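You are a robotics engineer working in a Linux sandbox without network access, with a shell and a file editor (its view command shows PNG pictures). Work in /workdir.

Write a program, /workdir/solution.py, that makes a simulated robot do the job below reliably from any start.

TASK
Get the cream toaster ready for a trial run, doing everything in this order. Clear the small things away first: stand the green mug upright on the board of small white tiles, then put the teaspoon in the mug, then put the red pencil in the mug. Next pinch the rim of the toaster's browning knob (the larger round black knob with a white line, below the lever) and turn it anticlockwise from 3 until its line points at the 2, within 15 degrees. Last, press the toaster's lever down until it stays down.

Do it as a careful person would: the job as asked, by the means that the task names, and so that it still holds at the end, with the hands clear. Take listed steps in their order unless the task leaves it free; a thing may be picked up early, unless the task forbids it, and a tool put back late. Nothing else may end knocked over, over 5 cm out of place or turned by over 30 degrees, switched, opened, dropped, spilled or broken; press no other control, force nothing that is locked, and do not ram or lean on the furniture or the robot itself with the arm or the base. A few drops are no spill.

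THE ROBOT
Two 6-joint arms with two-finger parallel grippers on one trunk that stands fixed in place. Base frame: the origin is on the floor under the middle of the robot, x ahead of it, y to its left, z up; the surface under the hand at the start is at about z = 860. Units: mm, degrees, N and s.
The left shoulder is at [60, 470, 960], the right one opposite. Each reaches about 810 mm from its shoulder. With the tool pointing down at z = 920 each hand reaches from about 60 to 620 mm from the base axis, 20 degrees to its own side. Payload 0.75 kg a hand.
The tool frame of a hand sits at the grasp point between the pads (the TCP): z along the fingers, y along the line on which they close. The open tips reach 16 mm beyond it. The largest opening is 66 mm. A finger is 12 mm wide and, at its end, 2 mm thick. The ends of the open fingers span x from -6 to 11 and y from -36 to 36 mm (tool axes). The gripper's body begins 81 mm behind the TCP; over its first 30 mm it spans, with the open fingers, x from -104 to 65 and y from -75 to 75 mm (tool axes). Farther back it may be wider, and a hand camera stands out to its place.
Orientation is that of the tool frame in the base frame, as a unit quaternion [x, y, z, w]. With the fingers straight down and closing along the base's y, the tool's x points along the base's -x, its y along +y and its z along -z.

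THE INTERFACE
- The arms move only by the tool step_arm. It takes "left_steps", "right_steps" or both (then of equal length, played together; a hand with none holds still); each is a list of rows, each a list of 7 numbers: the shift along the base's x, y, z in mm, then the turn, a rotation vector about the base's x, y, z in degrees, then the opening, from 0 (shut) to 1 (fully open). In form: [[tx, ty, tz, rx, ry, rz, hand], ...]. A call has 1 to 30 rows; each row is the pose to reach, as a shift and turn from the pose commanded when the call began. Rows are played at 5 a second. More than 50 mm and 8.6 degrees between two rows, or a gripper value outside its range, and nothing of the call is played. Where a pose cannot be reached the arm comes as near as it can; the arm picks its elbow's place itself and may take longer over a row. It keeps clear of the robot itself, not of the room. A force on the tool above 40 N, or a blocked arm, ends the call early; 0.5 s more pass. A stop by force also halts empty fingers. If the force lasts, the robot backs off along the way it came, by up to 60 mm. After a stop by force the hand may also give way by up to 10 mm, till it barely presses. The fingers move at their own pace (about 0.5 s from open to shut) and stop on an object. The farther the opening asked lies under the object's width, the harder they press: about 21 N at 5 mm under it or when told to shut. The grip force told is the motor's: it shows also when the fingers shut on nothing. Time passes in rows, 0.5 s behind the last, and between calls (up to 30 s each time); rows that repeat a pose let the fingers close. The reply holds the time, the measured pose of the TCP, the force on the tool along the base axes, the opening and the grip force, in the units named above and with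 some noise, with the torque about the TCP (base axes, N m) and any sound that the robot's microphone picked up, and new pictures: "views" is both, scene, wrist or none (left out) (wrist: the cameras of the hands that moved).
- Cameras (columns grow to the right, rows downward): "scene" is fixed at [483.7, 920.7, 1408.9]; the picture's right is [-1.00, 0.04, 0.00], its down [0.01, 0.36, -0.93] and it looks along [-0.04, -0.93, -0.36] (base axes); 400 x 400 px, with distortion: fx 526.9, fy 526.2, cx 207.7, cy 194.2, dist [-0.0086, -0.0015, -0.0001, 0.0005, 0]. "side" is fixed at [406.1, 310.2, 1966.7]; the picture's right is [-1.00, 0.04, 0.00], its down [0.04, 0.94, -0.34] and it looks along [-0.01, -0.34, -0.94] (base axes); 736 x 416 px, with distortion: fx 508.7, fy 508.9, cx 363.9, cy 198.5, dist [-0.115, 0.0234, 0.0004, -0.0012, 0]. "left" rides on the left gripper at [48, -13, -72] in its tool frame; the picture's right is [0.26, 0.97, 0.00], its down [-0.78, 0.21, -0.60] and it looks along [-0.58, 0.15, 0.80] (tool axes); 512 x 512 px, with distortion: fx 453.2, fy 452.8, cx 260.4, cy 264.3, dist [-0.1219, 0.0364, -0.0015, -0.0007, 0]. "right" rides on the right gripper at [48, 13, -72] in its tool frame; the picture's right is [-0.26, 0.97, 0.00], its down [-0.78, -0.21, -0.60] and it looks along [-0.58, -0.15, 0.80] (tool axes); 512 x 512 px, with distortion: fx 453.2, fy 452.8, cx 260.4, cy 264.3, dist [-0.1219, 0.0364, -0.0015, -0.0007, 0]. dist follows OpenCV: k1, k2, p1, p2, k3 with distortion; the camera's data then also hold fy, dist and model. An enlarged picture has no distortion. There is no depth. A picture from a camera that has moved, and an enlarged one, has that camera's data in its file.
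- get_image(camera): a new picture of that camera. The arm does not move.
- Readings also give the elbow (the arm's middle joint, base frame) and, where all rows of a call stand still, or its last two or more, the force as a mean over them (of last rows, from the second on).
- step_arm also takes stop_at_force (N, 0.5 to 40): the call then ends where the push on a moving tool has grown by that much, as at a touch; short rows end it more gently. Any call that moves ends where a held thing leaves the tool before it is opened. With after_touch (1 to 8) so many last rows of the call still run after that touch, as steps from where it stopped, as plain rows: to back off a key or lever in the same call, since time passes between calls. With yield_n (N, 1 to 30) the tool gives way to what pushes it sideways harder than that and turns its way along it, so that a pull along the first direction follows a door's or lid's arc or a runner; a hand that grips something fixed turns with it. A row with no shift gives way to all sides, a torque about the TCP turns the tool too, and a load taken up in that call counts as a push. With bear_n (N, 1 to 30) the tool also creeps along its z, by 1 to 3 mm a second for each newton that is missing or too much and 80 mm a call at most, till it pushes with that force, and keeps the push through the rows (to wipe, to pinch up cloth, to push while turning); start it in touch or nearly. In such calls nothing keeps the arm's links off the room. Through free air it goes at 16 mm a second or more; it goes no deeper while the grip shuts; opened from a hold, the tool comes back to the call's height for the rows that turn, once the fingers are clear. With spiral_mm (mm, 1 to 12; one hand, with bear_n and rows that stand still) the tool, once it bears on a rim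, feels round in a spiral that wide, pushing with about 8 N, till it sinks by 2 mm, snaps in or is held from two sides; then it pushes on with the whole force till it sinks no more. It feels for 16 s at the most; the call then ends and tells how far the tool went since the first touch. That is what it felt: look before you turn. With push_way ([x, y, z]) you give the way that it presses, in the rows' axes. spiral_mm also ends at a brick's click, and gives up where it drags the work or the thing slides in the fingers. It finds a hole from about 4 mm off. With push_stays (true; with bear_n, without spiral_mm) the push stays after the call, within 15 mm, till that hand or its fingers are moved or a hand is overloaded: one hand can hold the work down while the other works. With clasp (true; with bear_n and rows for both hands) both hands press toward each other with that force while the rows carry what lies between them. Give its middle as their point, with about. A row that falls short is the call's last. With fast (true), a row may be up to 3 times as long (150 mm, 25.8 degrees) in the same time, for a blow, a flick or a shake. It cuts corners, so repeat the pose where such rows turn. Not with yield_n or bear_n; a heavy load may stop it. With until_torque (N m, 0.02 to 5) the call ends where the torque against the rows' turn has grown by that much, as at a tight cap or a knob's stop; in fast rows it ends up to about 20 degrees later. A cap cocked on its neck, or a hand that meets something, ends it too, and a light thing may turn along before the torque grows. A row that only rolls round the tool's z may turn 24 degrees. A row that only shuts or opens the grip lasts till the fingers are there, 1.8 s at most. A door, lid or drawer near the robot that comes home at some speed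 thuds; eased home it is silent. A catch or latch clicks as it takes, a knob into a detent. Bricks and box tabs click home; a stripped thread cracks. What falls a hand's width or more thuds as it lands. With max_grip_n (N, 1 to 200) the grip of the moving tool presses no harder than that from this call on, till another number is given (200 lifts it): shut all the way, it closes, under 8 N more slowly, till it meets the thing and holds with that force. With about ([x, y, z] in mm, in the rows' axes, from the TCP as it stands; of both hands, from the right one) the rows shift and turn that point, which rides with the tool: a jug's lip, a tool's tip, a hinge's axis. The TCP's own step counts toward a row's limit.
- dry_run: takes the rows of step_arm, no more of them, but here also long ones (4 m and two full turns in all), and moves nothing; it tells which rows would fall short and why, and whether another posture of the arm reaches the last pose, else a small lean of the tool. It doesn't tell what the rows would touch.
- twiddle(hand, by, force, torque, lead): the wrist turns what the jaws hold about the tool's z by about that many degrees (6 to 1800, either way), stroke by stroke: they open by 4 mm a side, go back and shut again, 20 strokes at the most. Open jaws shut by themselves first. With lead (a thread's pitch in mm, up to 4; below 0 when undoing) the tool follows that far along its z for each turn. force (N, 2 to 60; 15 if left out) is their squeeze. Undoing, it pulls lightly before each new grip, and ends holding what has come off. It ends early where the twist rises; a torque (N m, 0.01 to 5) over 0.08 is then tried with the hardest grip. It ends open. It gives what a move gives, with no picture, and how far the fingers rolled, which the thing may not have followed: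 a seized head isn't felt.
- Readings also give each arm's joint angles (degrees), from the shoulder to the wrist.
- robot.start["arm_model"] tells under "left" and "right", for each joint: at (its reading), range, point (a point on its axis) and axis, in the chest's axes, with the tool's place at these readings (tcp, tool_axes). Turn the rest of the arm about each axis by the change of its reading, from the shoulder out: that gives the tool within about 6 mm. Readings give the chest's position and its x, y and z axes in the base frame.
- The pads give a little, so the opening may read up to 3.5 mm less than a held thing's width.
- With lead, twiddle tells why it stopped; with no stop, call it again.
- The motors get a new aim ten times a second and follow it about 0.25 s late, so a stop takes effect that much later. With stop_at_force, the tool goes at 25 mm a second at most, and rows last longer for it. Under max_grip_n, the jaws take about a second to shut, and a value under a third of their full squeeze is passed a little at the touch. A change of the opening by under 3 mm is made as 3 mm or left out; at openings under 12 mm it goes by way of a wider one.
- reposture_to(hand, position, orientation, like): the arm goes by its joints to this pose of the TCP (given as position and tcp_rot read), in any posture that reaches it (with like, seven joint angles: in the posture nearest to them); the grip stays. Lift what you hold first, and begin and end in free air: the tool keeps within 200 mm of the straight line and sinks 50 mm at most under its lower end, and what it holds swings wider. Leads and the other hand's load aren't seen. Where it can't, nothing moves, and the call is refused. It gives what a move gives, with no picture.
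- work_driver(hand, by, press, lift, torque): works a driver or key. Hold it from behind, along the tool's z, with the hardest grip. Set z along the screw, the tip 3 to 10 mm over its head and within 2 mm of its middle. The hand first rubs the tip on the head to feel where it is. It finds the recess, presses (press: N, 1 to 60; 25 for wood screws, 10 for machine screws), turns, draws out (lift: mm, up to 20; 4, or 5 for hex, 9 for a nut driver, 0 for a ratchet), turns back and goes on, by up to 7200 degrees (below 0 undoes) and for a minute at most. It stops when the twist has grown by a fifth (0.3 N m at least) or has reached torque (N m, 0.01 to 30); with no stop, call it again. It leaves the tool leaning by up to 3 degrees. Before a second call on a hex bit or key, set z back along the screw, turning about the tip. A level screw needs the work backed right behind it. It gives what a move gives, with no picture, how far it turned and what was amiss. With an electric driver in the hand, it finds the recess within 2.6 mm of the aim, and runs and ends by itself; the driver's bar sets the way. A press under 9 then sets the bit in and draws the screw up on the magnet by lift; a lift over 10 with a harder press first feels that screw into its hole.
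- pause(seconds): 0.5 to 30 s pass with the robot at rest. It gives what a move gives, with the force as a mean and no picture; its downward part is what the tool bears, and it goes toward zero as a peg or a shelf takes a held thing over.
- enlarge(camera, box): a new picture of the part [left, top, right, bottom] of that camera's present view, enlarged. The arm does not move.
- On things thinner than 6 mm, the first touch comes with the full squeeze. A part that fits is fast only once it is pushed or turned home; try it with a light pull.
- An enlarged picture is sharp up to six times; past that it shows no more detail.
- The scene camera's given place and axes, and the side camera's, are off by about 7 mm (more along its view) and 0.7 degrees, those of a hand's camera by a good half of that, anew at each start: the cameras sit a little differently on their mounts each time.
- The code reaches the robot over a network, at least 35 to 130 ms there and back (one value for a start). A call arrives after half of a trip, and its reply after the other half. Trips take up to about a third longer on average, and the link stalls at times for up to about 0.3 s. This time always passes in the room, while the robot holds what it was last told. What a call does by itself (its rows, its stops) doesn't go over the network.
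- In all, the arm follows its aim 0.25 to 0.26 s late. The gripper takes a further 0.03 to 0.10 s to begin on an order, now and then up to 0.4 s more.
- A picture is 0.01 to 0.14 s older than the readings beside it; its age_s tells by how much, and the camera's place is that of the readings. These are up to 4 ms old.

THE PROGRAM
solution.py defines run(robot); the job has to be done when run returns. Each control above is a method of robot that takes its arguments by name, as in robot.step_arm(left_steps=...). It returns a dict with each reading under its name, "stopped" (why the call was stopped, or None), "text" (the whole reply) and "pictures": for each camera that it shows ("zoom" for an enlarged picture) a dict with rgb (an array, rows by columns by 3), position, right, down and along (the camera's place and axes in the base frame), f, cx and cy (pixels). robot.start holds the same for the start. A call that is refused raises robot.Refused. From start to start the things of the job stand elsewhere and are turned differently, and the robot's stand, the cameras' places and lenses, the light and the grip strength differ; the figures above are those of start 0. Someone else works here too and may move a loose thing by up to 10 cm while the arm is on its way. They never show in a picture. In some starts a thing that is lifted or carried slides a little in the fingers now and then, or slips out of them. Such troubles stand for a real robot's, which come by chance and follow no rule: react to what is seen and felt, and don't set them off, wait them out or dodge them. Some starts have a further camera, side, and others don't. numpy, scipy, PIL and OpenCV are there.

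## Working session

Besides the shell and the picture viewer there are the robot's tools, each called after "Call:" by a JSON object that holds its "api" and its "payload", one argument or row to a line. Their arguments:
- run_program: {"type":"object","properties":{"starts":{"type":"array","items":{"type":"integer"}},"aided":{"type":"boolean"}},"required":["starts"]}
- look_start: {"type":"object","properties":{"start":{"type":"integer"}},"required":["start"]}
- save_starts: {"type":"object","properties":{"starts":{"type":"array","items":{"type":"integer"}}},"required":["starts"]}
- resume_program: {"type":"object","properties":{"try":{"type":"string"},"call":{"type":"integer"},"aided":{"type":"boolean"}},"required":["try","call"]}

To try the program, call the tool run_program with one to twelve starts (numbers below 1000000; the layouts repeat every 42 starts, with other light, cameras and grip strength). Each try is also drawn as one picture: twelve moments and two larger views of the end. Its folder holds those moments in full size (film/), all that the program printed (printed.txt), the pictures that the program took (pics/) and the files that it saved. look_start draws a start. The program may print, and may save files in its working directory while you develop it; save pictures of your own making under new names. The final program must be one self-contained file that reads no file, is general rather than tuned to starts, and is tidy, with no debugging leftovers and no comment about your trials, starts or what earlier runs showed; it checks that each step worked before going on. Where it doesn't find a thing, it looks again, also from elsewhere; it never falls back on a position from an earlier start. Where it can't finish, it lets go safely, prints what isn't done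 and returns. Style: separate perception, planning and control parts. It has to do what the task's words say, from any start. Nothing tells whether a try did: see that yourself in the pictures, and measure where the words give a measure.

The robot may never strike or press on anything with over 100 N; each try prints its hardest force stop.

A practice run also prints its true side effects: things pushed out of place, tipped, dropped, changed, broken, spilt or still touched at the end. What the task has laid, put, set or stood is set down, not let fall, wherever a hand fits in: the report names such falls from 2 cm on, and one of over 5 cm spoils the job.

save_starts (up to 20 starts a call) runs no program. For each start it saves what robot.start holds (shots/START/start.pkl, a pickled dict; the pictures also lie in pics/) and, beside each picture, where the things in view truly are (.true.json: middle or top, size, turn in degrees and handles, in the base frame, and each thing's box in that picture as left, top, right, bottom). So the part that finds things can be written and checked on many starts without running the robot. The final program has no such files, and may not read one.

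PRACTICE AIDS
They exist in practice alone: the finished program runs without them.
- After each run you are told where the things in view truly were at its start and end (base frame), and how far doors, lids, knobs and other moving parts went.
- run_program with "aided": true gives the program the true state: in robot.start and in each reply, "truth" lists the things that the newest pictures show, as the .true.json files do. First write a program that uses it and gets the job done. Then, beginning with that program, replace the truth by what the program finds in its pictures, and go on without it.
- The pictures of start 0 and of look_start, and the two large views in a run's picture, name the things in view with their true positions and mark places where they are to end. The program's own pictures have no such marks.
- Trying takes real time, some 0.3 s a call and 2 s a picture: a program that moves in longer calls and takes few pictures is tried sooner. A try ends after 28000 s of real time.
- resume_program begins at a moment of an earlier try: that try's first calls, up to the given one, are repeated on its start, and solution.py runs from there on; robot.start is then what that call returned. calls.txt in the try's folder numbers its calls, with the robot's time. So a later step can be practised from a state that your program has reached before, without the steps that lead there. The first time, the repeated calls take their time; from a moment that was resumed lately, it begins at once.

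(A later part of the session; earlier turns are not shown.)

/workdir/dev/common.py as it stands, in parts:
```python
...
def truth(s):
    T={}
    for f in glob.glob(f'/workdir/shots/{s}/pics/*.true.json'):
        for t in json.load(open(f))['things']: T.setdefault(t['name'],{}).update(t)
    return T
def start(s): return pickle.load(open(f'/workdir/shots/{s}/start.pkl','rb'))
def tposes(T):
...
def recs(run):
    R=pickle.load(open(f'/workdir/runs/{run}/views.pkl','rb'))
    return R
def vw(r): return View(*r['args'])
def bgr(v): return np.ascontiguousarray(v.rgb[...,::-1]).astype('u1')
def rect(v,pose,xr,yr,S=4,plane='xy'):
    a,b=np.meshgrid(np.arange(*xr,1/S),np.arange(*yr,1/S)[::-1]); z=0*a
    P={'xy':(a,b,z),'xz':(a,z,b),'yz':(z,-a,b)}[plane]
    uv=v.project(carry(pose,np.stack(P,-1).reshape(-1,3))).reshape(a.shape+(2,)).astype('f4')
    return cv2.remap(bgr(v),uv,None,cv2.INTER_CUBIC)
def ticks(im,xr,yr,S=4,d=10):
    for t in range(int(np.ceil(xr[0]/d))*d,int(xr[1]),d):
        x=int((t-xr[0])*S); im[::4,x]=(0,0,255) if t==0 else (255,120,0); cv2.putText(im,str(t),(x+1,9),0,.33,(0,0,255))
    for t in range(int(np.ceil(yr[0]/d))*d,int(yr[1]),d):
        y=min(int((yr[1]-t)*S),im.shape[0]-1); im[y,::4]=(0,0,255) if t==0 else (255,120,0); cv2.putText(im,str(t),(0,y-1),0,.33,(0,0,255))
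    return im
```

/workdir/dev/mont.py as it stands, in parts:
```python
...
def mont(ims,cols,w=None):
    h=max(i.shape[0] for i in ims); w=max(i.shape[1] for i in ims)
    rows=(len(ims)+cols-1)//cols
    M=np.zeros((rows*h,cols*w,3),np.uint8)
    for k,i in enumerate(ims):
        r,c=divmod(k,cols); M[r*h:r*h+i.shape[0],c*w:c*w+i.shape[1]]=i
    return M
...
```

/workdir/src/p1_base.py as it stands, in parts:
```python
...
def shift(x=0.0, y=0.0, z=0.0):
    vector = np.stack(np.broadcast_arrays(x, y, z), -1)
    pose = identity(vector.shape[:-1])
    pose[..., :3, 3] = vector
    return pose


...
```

```bash
cd /workdir && cat src/p4_control.py src/p5_task.py; cat dev/common.py dev/rec.py dev/t10.py
```

```text
# ======================================================================================================
# Control
# ======================================================================================================

SAG = np.array([0.0, 0.17, 0.085, 0.5, 0.3, 0.0])          # degrees a joint gives per N m of weight
FRICTION = np.array([0.17, 0.52, 0.5, 0.16, 0.25, 0.18])   # degrees a moving joint trails its aim
LOADED_FRICTION = np.array([0.0, 0.06, 0.0, 0.0, 0.0, 0.0])


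class Arm:
    """Moves one arm along joint paths, making up for its soft, sticking joints."""

    def __init__(self, robot, side):
        self.robot, self.side = robot, side
        self.reply = robot.start
        self.chain = Chain(side, inverse(self._read_pose()) @ camera_pose(robot.start["pictures"][side]))
        self.opening = FULL_OPENING
        self.heading = np.ones(6)
        self.trim = np.zeros((2, 6))
        self.aim = None

    # -------------------------------------------------------------------------------------- readings

    def _read_pose(self):
        pose = shift(*self.reply[self.side + "_position"])
        pose[:3, :3] = Rotation.from_quat(self.reply[self.side + "_tcp_rot"]).as_matrix()
        return pose

    @property
    def readings(self):
        """Joint angles as the motors tell them; the tool's pose gives them more finely than their own list."""
        listed = np.delete(self.reply[self.side + "_joint angles"], 2)
        solved = self.chain.solve(self._read_pose())
        return solved if (np.abs(solved - listed) < 3).all() else listed

    @property
    def joints(self):
        return self.readings + self.chain.offsets

    @property
    def pose(self):
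        return self.chain.forward(self.joints)

    @property
    def width(self):
        return self.reply[self.side + "_grip_width"]

    def view(self):
        """A new picture from the hand's camera, with the fingers masked."""
        picture = self.robot.get_image(camera=self.side)["pictures"][self.side]
        fingers = [carry(self.pose, corners) for corners in finger_corners(self.width)]
        return View(picture, self.pose @ self.chain.mount, fingers)

    # -------------------------------------------------------------------------------------- commands

    def _take_aim(self):
        """Make the commanded pose known, by commanding the pose that the arm is in."""
        self.aim = self._read_pose()
        self.reply = self.robot.reposture_to(
            hand=self.side, position=origin(self.aim).tolist(), like=list(self.reply[self.side + "_joint angles"]),
            orientation=Rotation.from_matrix(self.aim[:3, :3]).as_quat().tolist())

    def _play(self, aims, **options):
        """Play commanded poses as rows; False if the robot ended the call early."""
        for first in range(0, len(aims), 30):
            part = np.array(aims[first:first + 30])
            rows = np.c_[step_between(self.aim, part), np.full(len(part), self.opening / FULL_OPENING)]
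            self.reply = self.robot.step_arm(**{self.side + "_steps": rows.tolist()}, views="none", **options)
            self.aim = part[-1]
            if self.reply["stopped"] or "out of reach" in self.reply["text"]:
                self.aim = None
                return False
        return True

    def _lag(self, joints):
        """How far each joint comes to rest from its aim, given the way it last moved."""
        weight = self.chain.gravity(joints)
        learned = np.where(self.heading > 0, *self.trim)
        return SAG * weight - self.heading * (FRICTION + LOADED_FRICTION * np.abs(weight)) + learned

    def follow(self, path, speed=150.0, free=True):
        """Move along the corners of a joint path, easing in and out; in free air, learn from the miss."""
        if self.aim is None:
            self._take_aim()
        corners = np.vstack([self.joints, path])
        fine = np.vstack([np.linspace(a, b, 8, endpoint=False) for a, b in zip(corners, corners[1:])] + [corners[-1]])
        tools = self.chain.forward(fine)
        lengths = np.maximum(norm(np.diff(origin(tools), axis=0)), 4 * np.abs(np.diff(fine, axis=0)).max(1))
        marks = np.r_[0, np.cumsum(lengths)]
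        shares = np.linspace(0, 1, 2 + int(1.3 * marks[-1] * 5 / speed))[1:]
        eased = marks[-1] * (shares - 0.6 * np.sin(2 * np.pi * shares) / (2 * np.pi))
        goals = np.stack([np.interp(eased, marks, column) for column in fine.T], 1)

        aims, last, moved = [self.aim], corners[0], np.zeros(6, bool)
        for goal in goals:
            moving = np.abs(goal - last) > 0.06
            self.heading = np.where(moving, np.sign(goal - last), self.heading)
            last, moved = np.where(moving, goal, last), moved | moving
            previous = aims[-1]
            step = step_between(previous, self.chain.forward(goal - self.chain.offsets - self._lag(goal)))
            parts = 1 + int(max(norm(step[:3]) / 48, norm(step[3:]) / 8.3))
            aims += [stepped(previous, step * share) for share in np.arange(1, parts + 1) / parts]
        if not self._play(aims[1:] + aims[-1:]):
            raise Setback(f"the {self.side} arm was stopped: {self.reply['stopped'] or 'out of reach'}")
        if free:
            miss = 0.8 * np.clip(self.joints - goals[-1], -1, 1) * moved
            self.trim = np.clip(self.trim + miss * [self.heading > 0, self.heading < 0], -1.5, 1.5)

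    def settle(self, goal, tolerance=1.0):
        """Correct the tool's pose in free air until it is at the goal."""
        for _ in range(4):
            miss = step_between(self.pose, goal)
            if norm(miss[:3]) < tolerance and norm(miss[3:]) < tolerance:
                return
            self.follow(plan_line(self.chain, self.pose, goal)[-1:])

    def glide(self, goal, speed=60.0, free=True):
        self.follow(plan_line(self.chain, self.pose, goal)[1:], speed, free)

    def grip(self, opening, **options):
        """Open or shut the fingers without moving the arm; returns the width that they come to."""
        if self.aim is None:
            self._take_aim()
        self.opening = opening
        self._play([self.aim] * 3, **options)
        return self.width


# ======================================================================================================
# The job
# ======================================================================================================

class Workplace:
    """Both arms, what is known of the things on the bench, and the looking and travelling between them."""

    def __init__(self, robot):
        self.robot = robot
        self.arms = [Arm(robot, side) for side in ("left", "right")]
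        self.poses = {}
        self.active = None

    def other(self, arm):
        return self.arms[arm is self.arms[0]]

    def room(self, arm, without=(), floor=BENCH + CLUTTER):
        """The room around an arm; until the tall things are found, it stays above them all."""
        idle = self.other(arm).chain
        blocks = {"arm": Block(idle.shoulder @ turn("z", idle.sign * PARKED[0]) @ shift(80), (230, 95), 2000, 80)}
        if "toaster" in self.poses:
            toaster = self.poses["toaster"]
            blocks["toaster"] = Block(toaster @ shift(*TOASTER_MIDDLE), TOASTER_HALF, BENCH + TOASTER_HEIGHT, 30)
            blocks["controls"] = Block(toaster @ shift(0, 20), (17, 36), BENCH + LEVER[2] + 8)
        if "mug" in self.poses:
            mug = self.poses["mug"]
            rim = mug[2, 3] + MUG_HEIGHT
            blocks["mug"] = Block(mug, (MUG_RADIUS, MUG_RADIUS), rim, MUG_RADIUS)
            blocks["handle"] = Block(mug @ shift(55), (MUG_HANDLE - 55, 7), rim - 8)
        if "toaster" not in self.poses or "mug" not in self.poses:
            floor = BENCH + TOASTER_HEIGHT + 10
        return Room([block for name, block in blocks.items() if name not in without], floor)

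    def travel(self, arm, joints, load=None, speed=180.0):
        """Take an arm to a posture by a free route, with the other arm out of the way."""
        if self.active not in (None, arm):
            self.park(self.active)
        self.active = arm
        arm.follow(plan_route(arm.chain, self.room(arm), arm.joints, joints, arm.opening, load)[1:], speed)

    def park(self, arm):
        arm.follow(plan_route(arm.chain, self.room(arm), arm.joints, PARKED, arm.opening)[1:], 220.0)
        self.active = None

    def open_hand(self, arm):
        if arm.opening < FULL_OPENING:
            arm.grip(FULL_OPENING)

    def look(self, arm, target, distance, elevation, azimuths=(0, 360), then=None):
        """A view of a target from about the wished distance and elevation, on the way to a next posture."""
        joints, distances, elevations = viewpoints(arm.chain, self.room(arm), target, (0.9 * distance, distance + 250),
                                                   (max(10, elevation - 35), min(88, elevation + 25)), azimuths)
        if not len(joints):
            raise Setback(f"the {arm.side} arm has no place to look from")
        way = effort(arm.joints, joints) if then is None else effort(then, joints)
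        cost = way + 0.5 * np.abs(distances - distance) + 1.5 * np.abs(elevations - elevation)
        self.travel(arm, joints[cost.argmin()])
        self.open_hand(arm)
        return arm.view()

    def scene_view(self):
        return View(self.robot.get_image(camera="scene")["pictures"]["scene"])

    def calibrate(self):
        """Show the tile board to each hand's camera from several postures and correct the arms' models."""
        board = find_board(self.scene_view(), WORK_AREA)
        sightings = []
        for arm in self.arms:
            tried, good = [], 0
            while good < 5:
                if len(tried) >= 14:
                    raise Setback("the tile board does not show well enough to calibrate the arms")
                joints, distances, _ = viewpoints(arm.chain, self.room(arm), origin(board), (270, 480), (35, 85))
                joints, distances = joints[:300], distances[:300]
                worth = most_telling(arm.chain, joints, tried, board) - distances / 100 - effort(arm.joints, joints) / 60
                self.travel(arm, joints[worth.argmax()])
                tried.append(arm.joints)
                view = arm.view()
                seen = find_board(view, area_around(origin(board), 130))
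                if seen is not None:
                    seen = measure_board(view, seen @ turn("z", 180.0 * (abs(wrapped(yaw_of(seen) - yaw_of(board))) > 90)))
                if seen is not None:
                    sightings.append((arm.chain, arm.readings, inverse(view.pose) @ seen))
                    board, misfits = calibrate([each.chain for each in self.arms], sightings, board)
                    good = sum(s[0] is arm.chain and misfit < 4 for s, misfit in zip(sightings, misfits))
        self.poses["board"] = board

import sys,json,glob,pickle,time
sys.path.insert(0,'/workdir/dev')
from lib import *
from mont import mont
np.set_printoptions(precision=1,suppress=True,linewidth=200)
def truth(s):
    T={}
    for f in glob.glob(f'/workdir/shots/{s}/pics/*.true.json'):
        for t in json.load(open(f))['things']: T.setdefault(t['name'],{}).update(t)
    return T
def start(s): return pickle.load(open(f'/workdir/shots/{s}/start.pkl','rb'))
def tposes(T):
    P={}
    if 'mug' in T: t=T['mug']; P['mug']=placed(*t['centre'][:2],t['foot_top_z'][0],t['yaw'])@shift(-19)
    if 'tile sample board' in T: t=T['tile sample board']; P['board']=placed(*t['centre'][:2],882,t['yaw'])
    for a,b in(('spoon','teaspoon'),('pencil','pencil')):
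        if b in T: t=T[b]; P[a]=placed(*t['centre'][:2],860,t['yaw'])
    if 'toaster browning dial' in T: P['toaster']=placed(*T['toaster browning dial']['centre'][:2],860,0)
    elif 'toaster lever' in T: h=T['toaster lever']['handles'][0]; P['toaster']=placed(h[0]+9.5,h[1]-30,860,0)
    return P
def recs(run):
    R=pickle.load(open(f'/workdir/runs/{run}/views.pkl','rb'))
    return R
def vw(r): return View(*r['args'])
def bgr(v): return np.ascontiguousarray(v.rgb[...,::-1]).astype('u1')
def rect(v,pose,xr,yr,S=4,plane='xy'):
    a,b=np.meshgrid(np.arange(*xr,1/S),np.arange(*yr,1/S)[::-1]); z=0*a
    P={'xy':(a,b,z),'xz':(a,z,b),'yz':(z,-a,b)}[plane]
    uv=v.project(carry(pose,np.stack(P,-1).reshape(-1,3))).reshape(a.shape+(2,)).astype('f4')
    return cv2.remap(bgr(v),uv,None,cv2.INTER_CUBIC)
def ticks(im,xr,yr,S=4,d=10):
    for t in range(int(np.ceil(xr[0]/d))*d,int(xr[1]),d):
        x=int((t-xr[0])*S); im[::4,x]=(0,0,255) if t==0 else (255,120,0); cv2.putText(im,str(t),(x+1,9),0,.33,(0,0,255))
    for t in range(int(np.ceil(yr[0]/d))*d,int(yr[1]),d):
        y=min(int((yr[1]-t)*S),im.shape[0]-1); im[y,::4]=(0,0,255) if t==0 else (255,120,0); cv2.putText(im,str(t),(0,y-1),0,.33,(0,0,255))
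    return im

# ---- development recorder
import pickle as _pickle, time as _time
np.set_printoptions(precision=1,suppress=True,linewidth=200)
REC=[]; TRUTH={}
def _truth(r):
    for t in r.get('truth') or []: TRUTH[t['name']]=t
def tposes(T=TRUTH):
    P={}
    if 'mug' in T: t=T['mug']; P['mug']=placed(*t['centre'][:2],t['foot_top_z'][0],t['yaw'])@shift(-19)
    if 'tile sample board' in T: t=T['tile sample board']; P['board']=placed(*t['centre'][:2],882,t['yaw'])
    for a,b in(('spoon','teaspoon'),('pencil','pencil')):
        if b in T: t=T[b]; P[a]=placed(*t['centre'][:2],860,t['yaw'])
    if 'toaster browning dial' in T: P['toaster']=placed(*T['toaster browning dial']['centre'][:2],860,0)
    elif 'toaster lever' in T: h=T['toaster lever']['handles'][0]; P['toaster']=placed(h[0]+9.5,h[1]-30,860,0)
    return P
class Rec:
    def __init__(s,robot): s.r=robot; s.start=robot.start; s.Refused=robot.Refused; s.n=0; s.t=0; _truth(robot.start)
    def __getattr__(s,k):
        def f(**kw):
            r=getattr(s.r,k)(**kw); s.n+=1; s.t=r.get('time',s.t); _truth(r); s.last=r
            if r.get('stopped') or 'out of reach' in r['text']: print('   !! call',s.n,k,r.get('stopped'),[l for l in r['text'].split('\n') if 'reach' in l])
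            snd=[l for l in r['text'].split('\n') if 'sound' in l.lower() or 'heard' in l.lower()]
            if snd: print('   ~~ call',s.n,snd)
            return r
        return f
_vi=View.__init__
def _init(s,picture,pose=None,hidden=(),*a,**k):
    _vi(s,picture,pose,hidden,*a,**k); s.idx=len(REC)
    import sys; names=[]; f=sys._getframe(1)
    while f is not None and len(names)<6: names.append(f.f_code.co_name); f=f.f_back
    REC.append(dict(args=(picture,pose,hidden),truth=dict(TRUTH),by=names))
View.__init__=_init
def dump(): _pickle.dump(REC,open('views.pkl','wb'))
from common import *
F=dict(mug=find_mug,spoon=find_spoon,pencil=find_pencil,toaster=find_toaster)
for s in range(40):
    st=start(s); P=tposes(truth(s)); v=View(st['pictures']['scene']); t=time.time()
    b,_=find_board(v,WORK_AREA,882.); off=origin(P['board'])-origin(b); v.pose[:3,3]+=off
    out=f'{s:2d}'
    for k,f in F.items():
        p,sc=f(v,WORK_AREA,860.); d=step_between(P[k],p); y=wrapped(yaw_of(p)-yaw_of(P[k])); y=wrapped(2*y)/2 if k=='pencil' else y
        out+=' | %s %4.0f %4.0f %4.0f %.2f%s'%(k[:3],d[0],d[1],y,sc,'*' if norm(d[:2])>40 else ' ')
    print(out,'%.1fs'%(time.time()-t),flush=True)
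```

View /workdir/start0/pics/000_side.png

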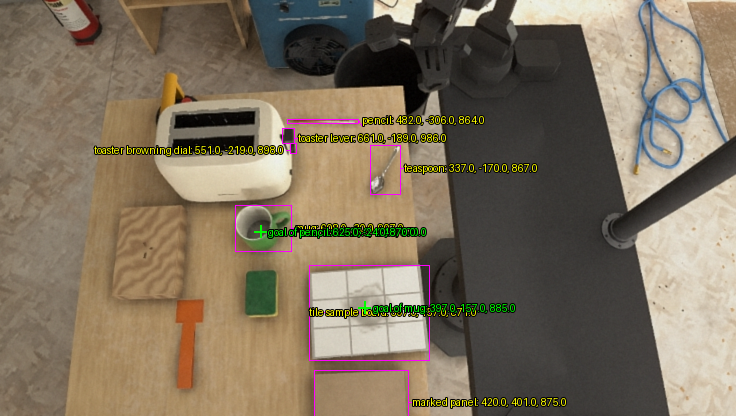

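```bash
cd /workdir && cat dev/mont.py dev/x5.py dev/t3.py dev/t3f.py; ls runs runs/008_start0 runs/008_start0/pics | head -80; cd dev; cat > m1.py <<'E'
from common import *
ims=[]
for s in range(20):
    st=start(s); im=np.ascontiguousarray(st['pictures']['scene']['rgb'][...,::-1]); cv2.putText(im,str(s),(5,20),0,.7,(0,0,255),2); ims.append(im[60:400])
cv2.imwrite('/workdir/v/sc.png',np.vstack([np.hstack(ims[i:i+5]) for i in range(0,20,5)]))
E
python m1.py
```

```text
import pickle,sys,numpy as np,cv2
def mont(ims,cols,w=None):
    h=max(i.shape[0] for i in ims); w=max(i.shape[1] for i in ims)
    rows=(len(ims)+cols-1)//cols
    M=np.zeros((rows*h,cols*w,3),np.uint8)
    for k,i in enumerate(ims):
        r,c=divmod(k,cols); M[r*h:r*h+i.shape[0],c*w:c*w+i.shape[1]]=i
    return M
if __name__=='__main__':
    cam=sys.argv[1]; a,b,cols=map(int,sys.argv[2:5])
    ims=[]
    for s in range(a,b):
        im=pickle.load(open(f'shots/{s}/start.pkl','rb'))['pictures'][cam]['rgb'][...,::-1].copy()
        cv2.putText(im,str(s),(5,20),0,0.7,(0,0,255),2); ims.append(im)
    cv2.imwrite('v/m.png' if len(sys.argv)<6 else sys.argv[5],mont(ims,cols))
def run(robot):
    robot=Rec(robot); w=Workplace(robot)
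    try:
        for a in w.arms: w.park(a)
        w.calibrate(); P=tposes(); print('cal',robot.n,robot.t,step_between(P['board'],w.poses['board'])[:3])
        for a in w.arms: print(a.chain.offsets,a.trim)
        w.poses.update(mug=P['mug'],toaster=P['toaster']); L,R=w.arms
        def near(p): return min(w.arms,key=lambda a:norm(origin(a.chain.shoulder)-p))
        def sh(a,p,d,e,az=(0,360)):
            try: v=w.look(a,p,d,e,az); print(v.idx,a.side,'d',norm(v.eye-p).round(),'el',np.degrees(np.arcsin((v.eye-p)[2]/norm(v.eye-p))).round(),robot.n)
            except Setback as x: print(x)
        p=origin(P['mug'])+[0,0,60]
        for d,e in((220,70),(220,45)): sh(L,p,d,e)
        p=origin(P['spoon']); y=yaw_of(P['spoon']); a=near(p)
        sh(a,p,200,85); sh(a,p,180,25,(y+80,y+100)); sh(a,p,180,25,(y-100,y-80)); 
        p=origin(P['pencil']); sh(R,p,220,80)
        t=P['toaster']; sh(R,carry(t,[(20,30,110)])[0],330,35,(-25,35)); sh(R,carry(t,[(0,30,100)])[0],220,10,(-10,20)); sh(R,carry(t,[(130,30,190)])[0],300,80); sh(R,carry(t,[(0,30,100)])[0],220,20,(50,75))
        for i in range(4):
            g=shift(400+20*i,-200-30*i,950+30*(i%2))@pointing(30,70)
            w.travel(R,R.chain.solve(g)); e0=step_between(g,R.pose); n=robot.n; R.settle(g); e1=step_between(g,R.pose); n=robot.n-n
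            g=shift(z=-40)@g; R.glide(g); print('travel',e0,'settled',e1,n,'glide',step_between(g,R.pose))
    finally: dump()
from common import *
class Fake:
    def __init__(s,st): s.start=st
D={}
for s in (0,32,39,25):
    st,log=pickle.load(open(f'runs/004_start{s}/log.pkl','rb')); P=tposes(truth(s))
    arms={k:Arm(Fake(st),k) for k in('left','right')}; D[s]=(st,[])
    t=time.time(); n=0
    for r in log:
        side=r['cmd'][0]
        if side not in r['pictures']: continue
        a=arms[side]; a.reply=r; n+=1
        if r[side+'_joint angles'][5]<0: continue
        v=View(r['pictures'][side],a.pose@a.chain.mount,[carry(a.pose,c) for c in finger_corners(a.width)])
        b=find_board(v,area_around(origin(P['board']),70))
        if b is not None and abs(wrapped(yaw_of(b)-yaw_of(P['board'])))>90: b=b@turn('z',180.)
        m=None if b is None else measure_board(v,b)
        if m is None: print('miss',s,side,n,b is None)
        else: D[s][1].append((side,a.readings,inverse(v.pose)@m))
    S=[(arms[k].chain,q,m) for k,q,m in D[s][1]]
    B,mis=calibrate([a.chain for a in arms.values()],S,P['board'])
    print(s,n,len(S),'%.1fs'%(time.time()-t),step_between(P['board'],B),mis)
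    for a in arms.values(): print('  ',a.chain.offsets,step_between(np.eye(4),inverse(a.chain.nominal_mount)@a.chain.mount),origin(a.chain.nominal_mount))
pickle.dump(D,open('dev/cal2.pkl','wb'))
class Fake:
    def __init__(s,st): s.start=st
runs:
003_start0
004_start0
004_start25
004_start32
004_start39
005_start1
005_start2
005_start3
006_start0
007_start0
007_start12
008_start0
008_start12

runs/008_start0:
calls.txt
film
film.png
pics
printed.txt
solution.py
views.pkl

runs/008_start0/pics:
000_left.json
000_left.png
000_right.json
000_right.png
000_scene.json
000_scene.png
000_side.json
000_side.png
006_scene.json
006_scene.png
009_left.json
009_left.png
013_left.json
013_left.png
016_left.json
016_left.png
020_left.json
020_left.png
022_left.json
022_left.png
028_right.json
028_right.png
032_right.json
032_right.png
035_right.json
035_right.png
039_right.json
039_right.png
042_right.json
042_right.png
048_left.json
048_left.png
050_left.json
050_left.png
055_right.json
055_right.png
058_right.json
058_right.png
061_right.json
061_right.png
063_right.json
063_right.png
066_right.json
066_right.png
068_right.json
068_right.png
072_right.json
072_right.png
076_right.json
076_right.png
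```

View /workdir/v/sc.png

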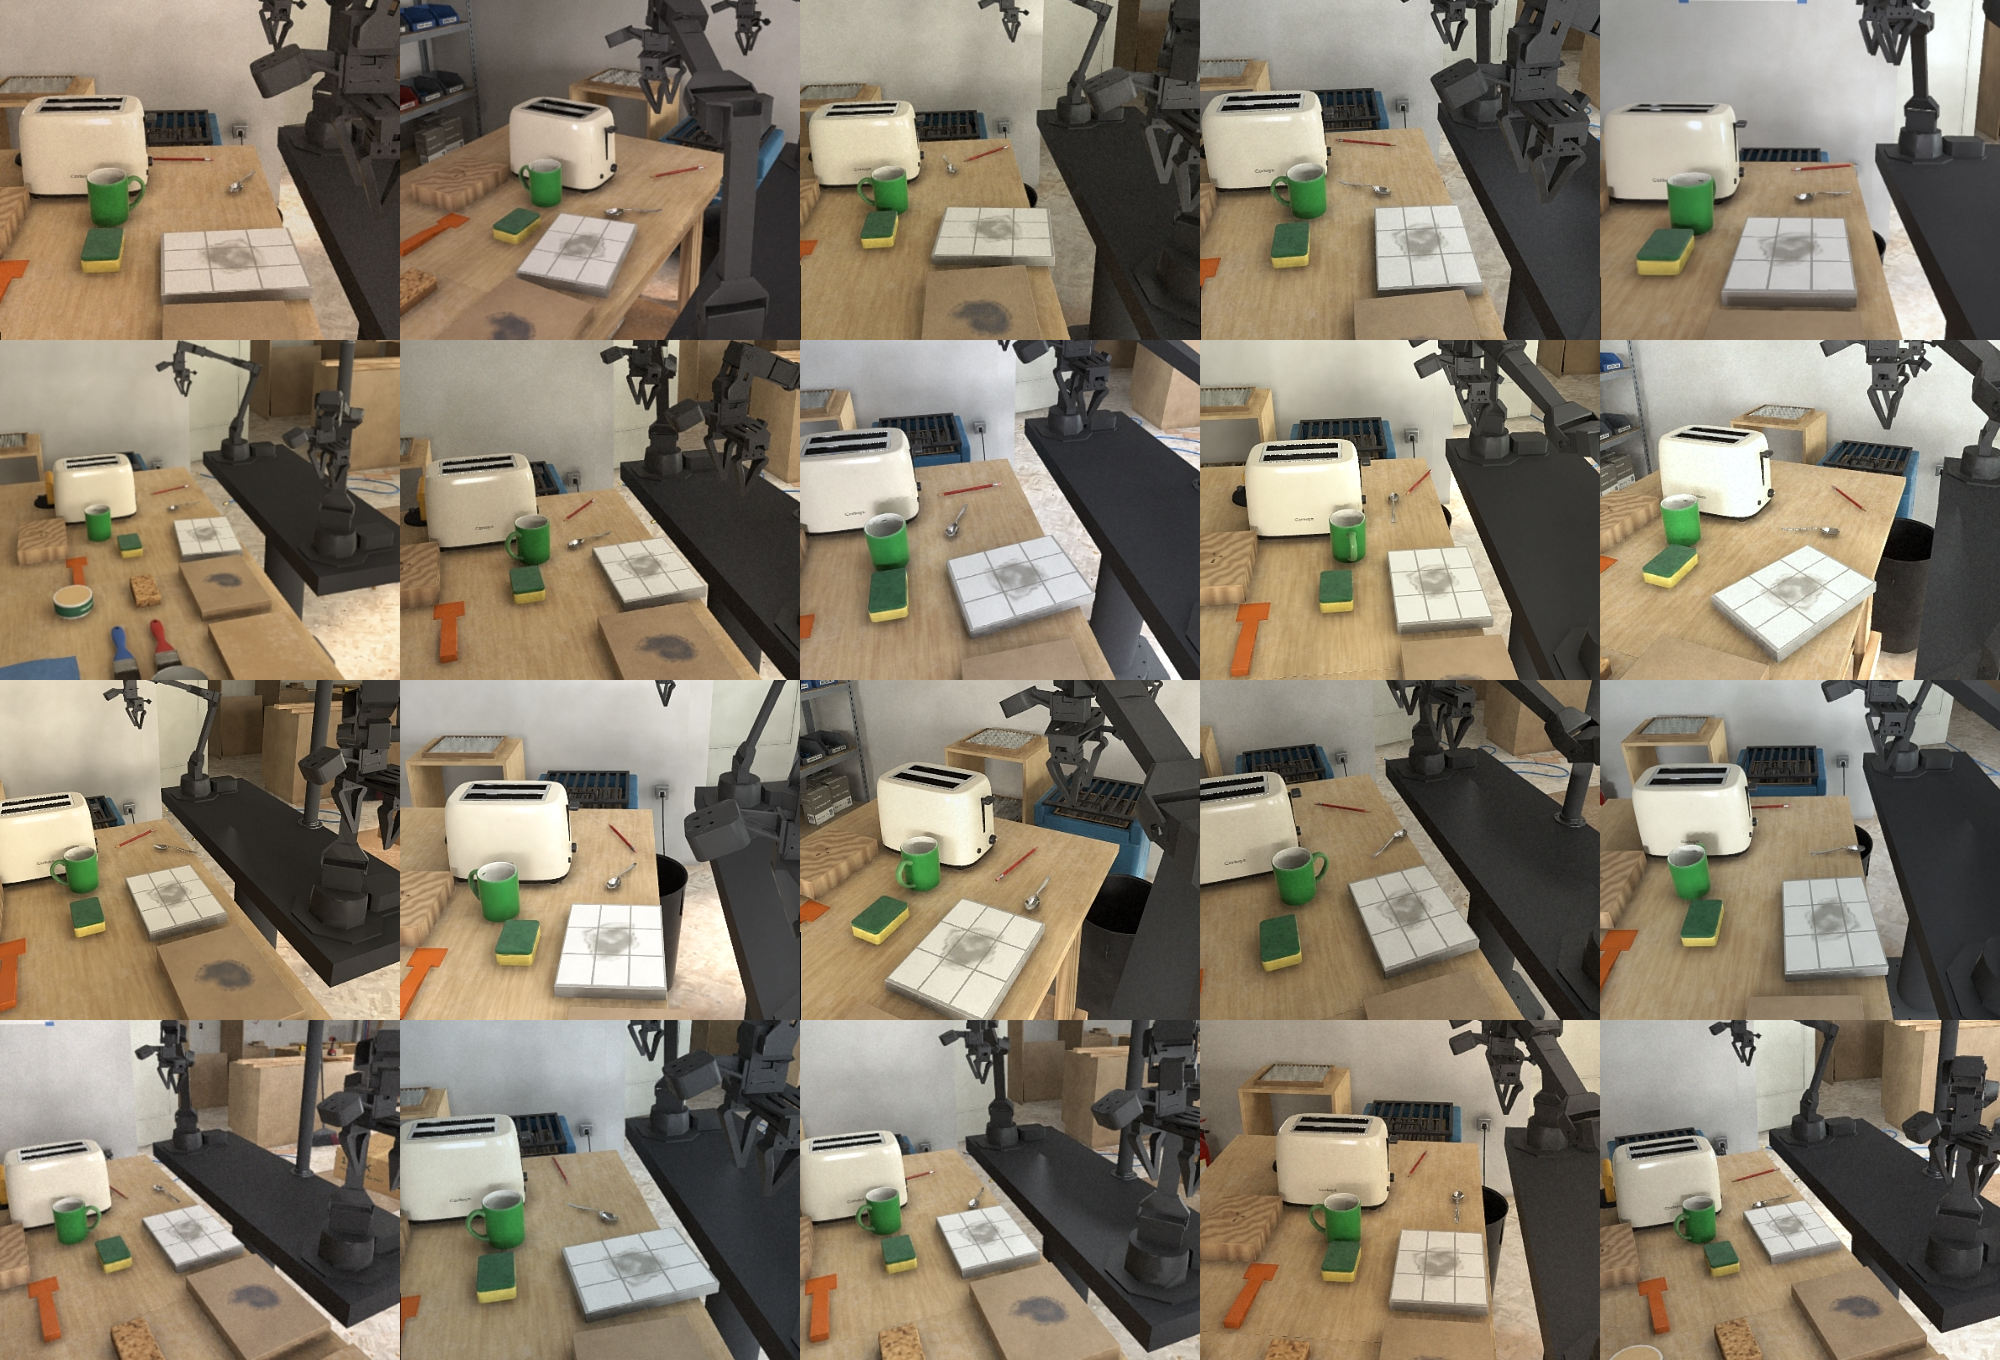

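```bash
cd /workdir/dev; cat > m2.py <<'E'
from common import *
R=recs('008_start0'); P=tposes(truth(0)); t=P['toaster']
v=vw(R[19]); a=ticks(rect(v,t@shift(z=190),(0,290),(-70,130),3),(0,290),(-70,130),3,20)
m=mont([bgr(vw(R[i])) for i in (11,12,13,16,17,18,19,20)],4); m=cv2.resize(m,None,fx=.7,fy=.7,interpolation=cv2.INTER_AREA)
cv2.imwrite('/workdir/v/a.png',mont([m,a],1))
print(truth(0).keys()); print(truth(0)['toaster'] if 'toaster' in truth(0) else '')
E
python m2.py
```

```text
dict_keys(['mug', 'tile sample board', 'teaspoon', 'pencil', 'toaster browning dial', 'toaster lever', 'marked panel', 'MDF panel', 'toaster cancel button', 'sanding block'])
```

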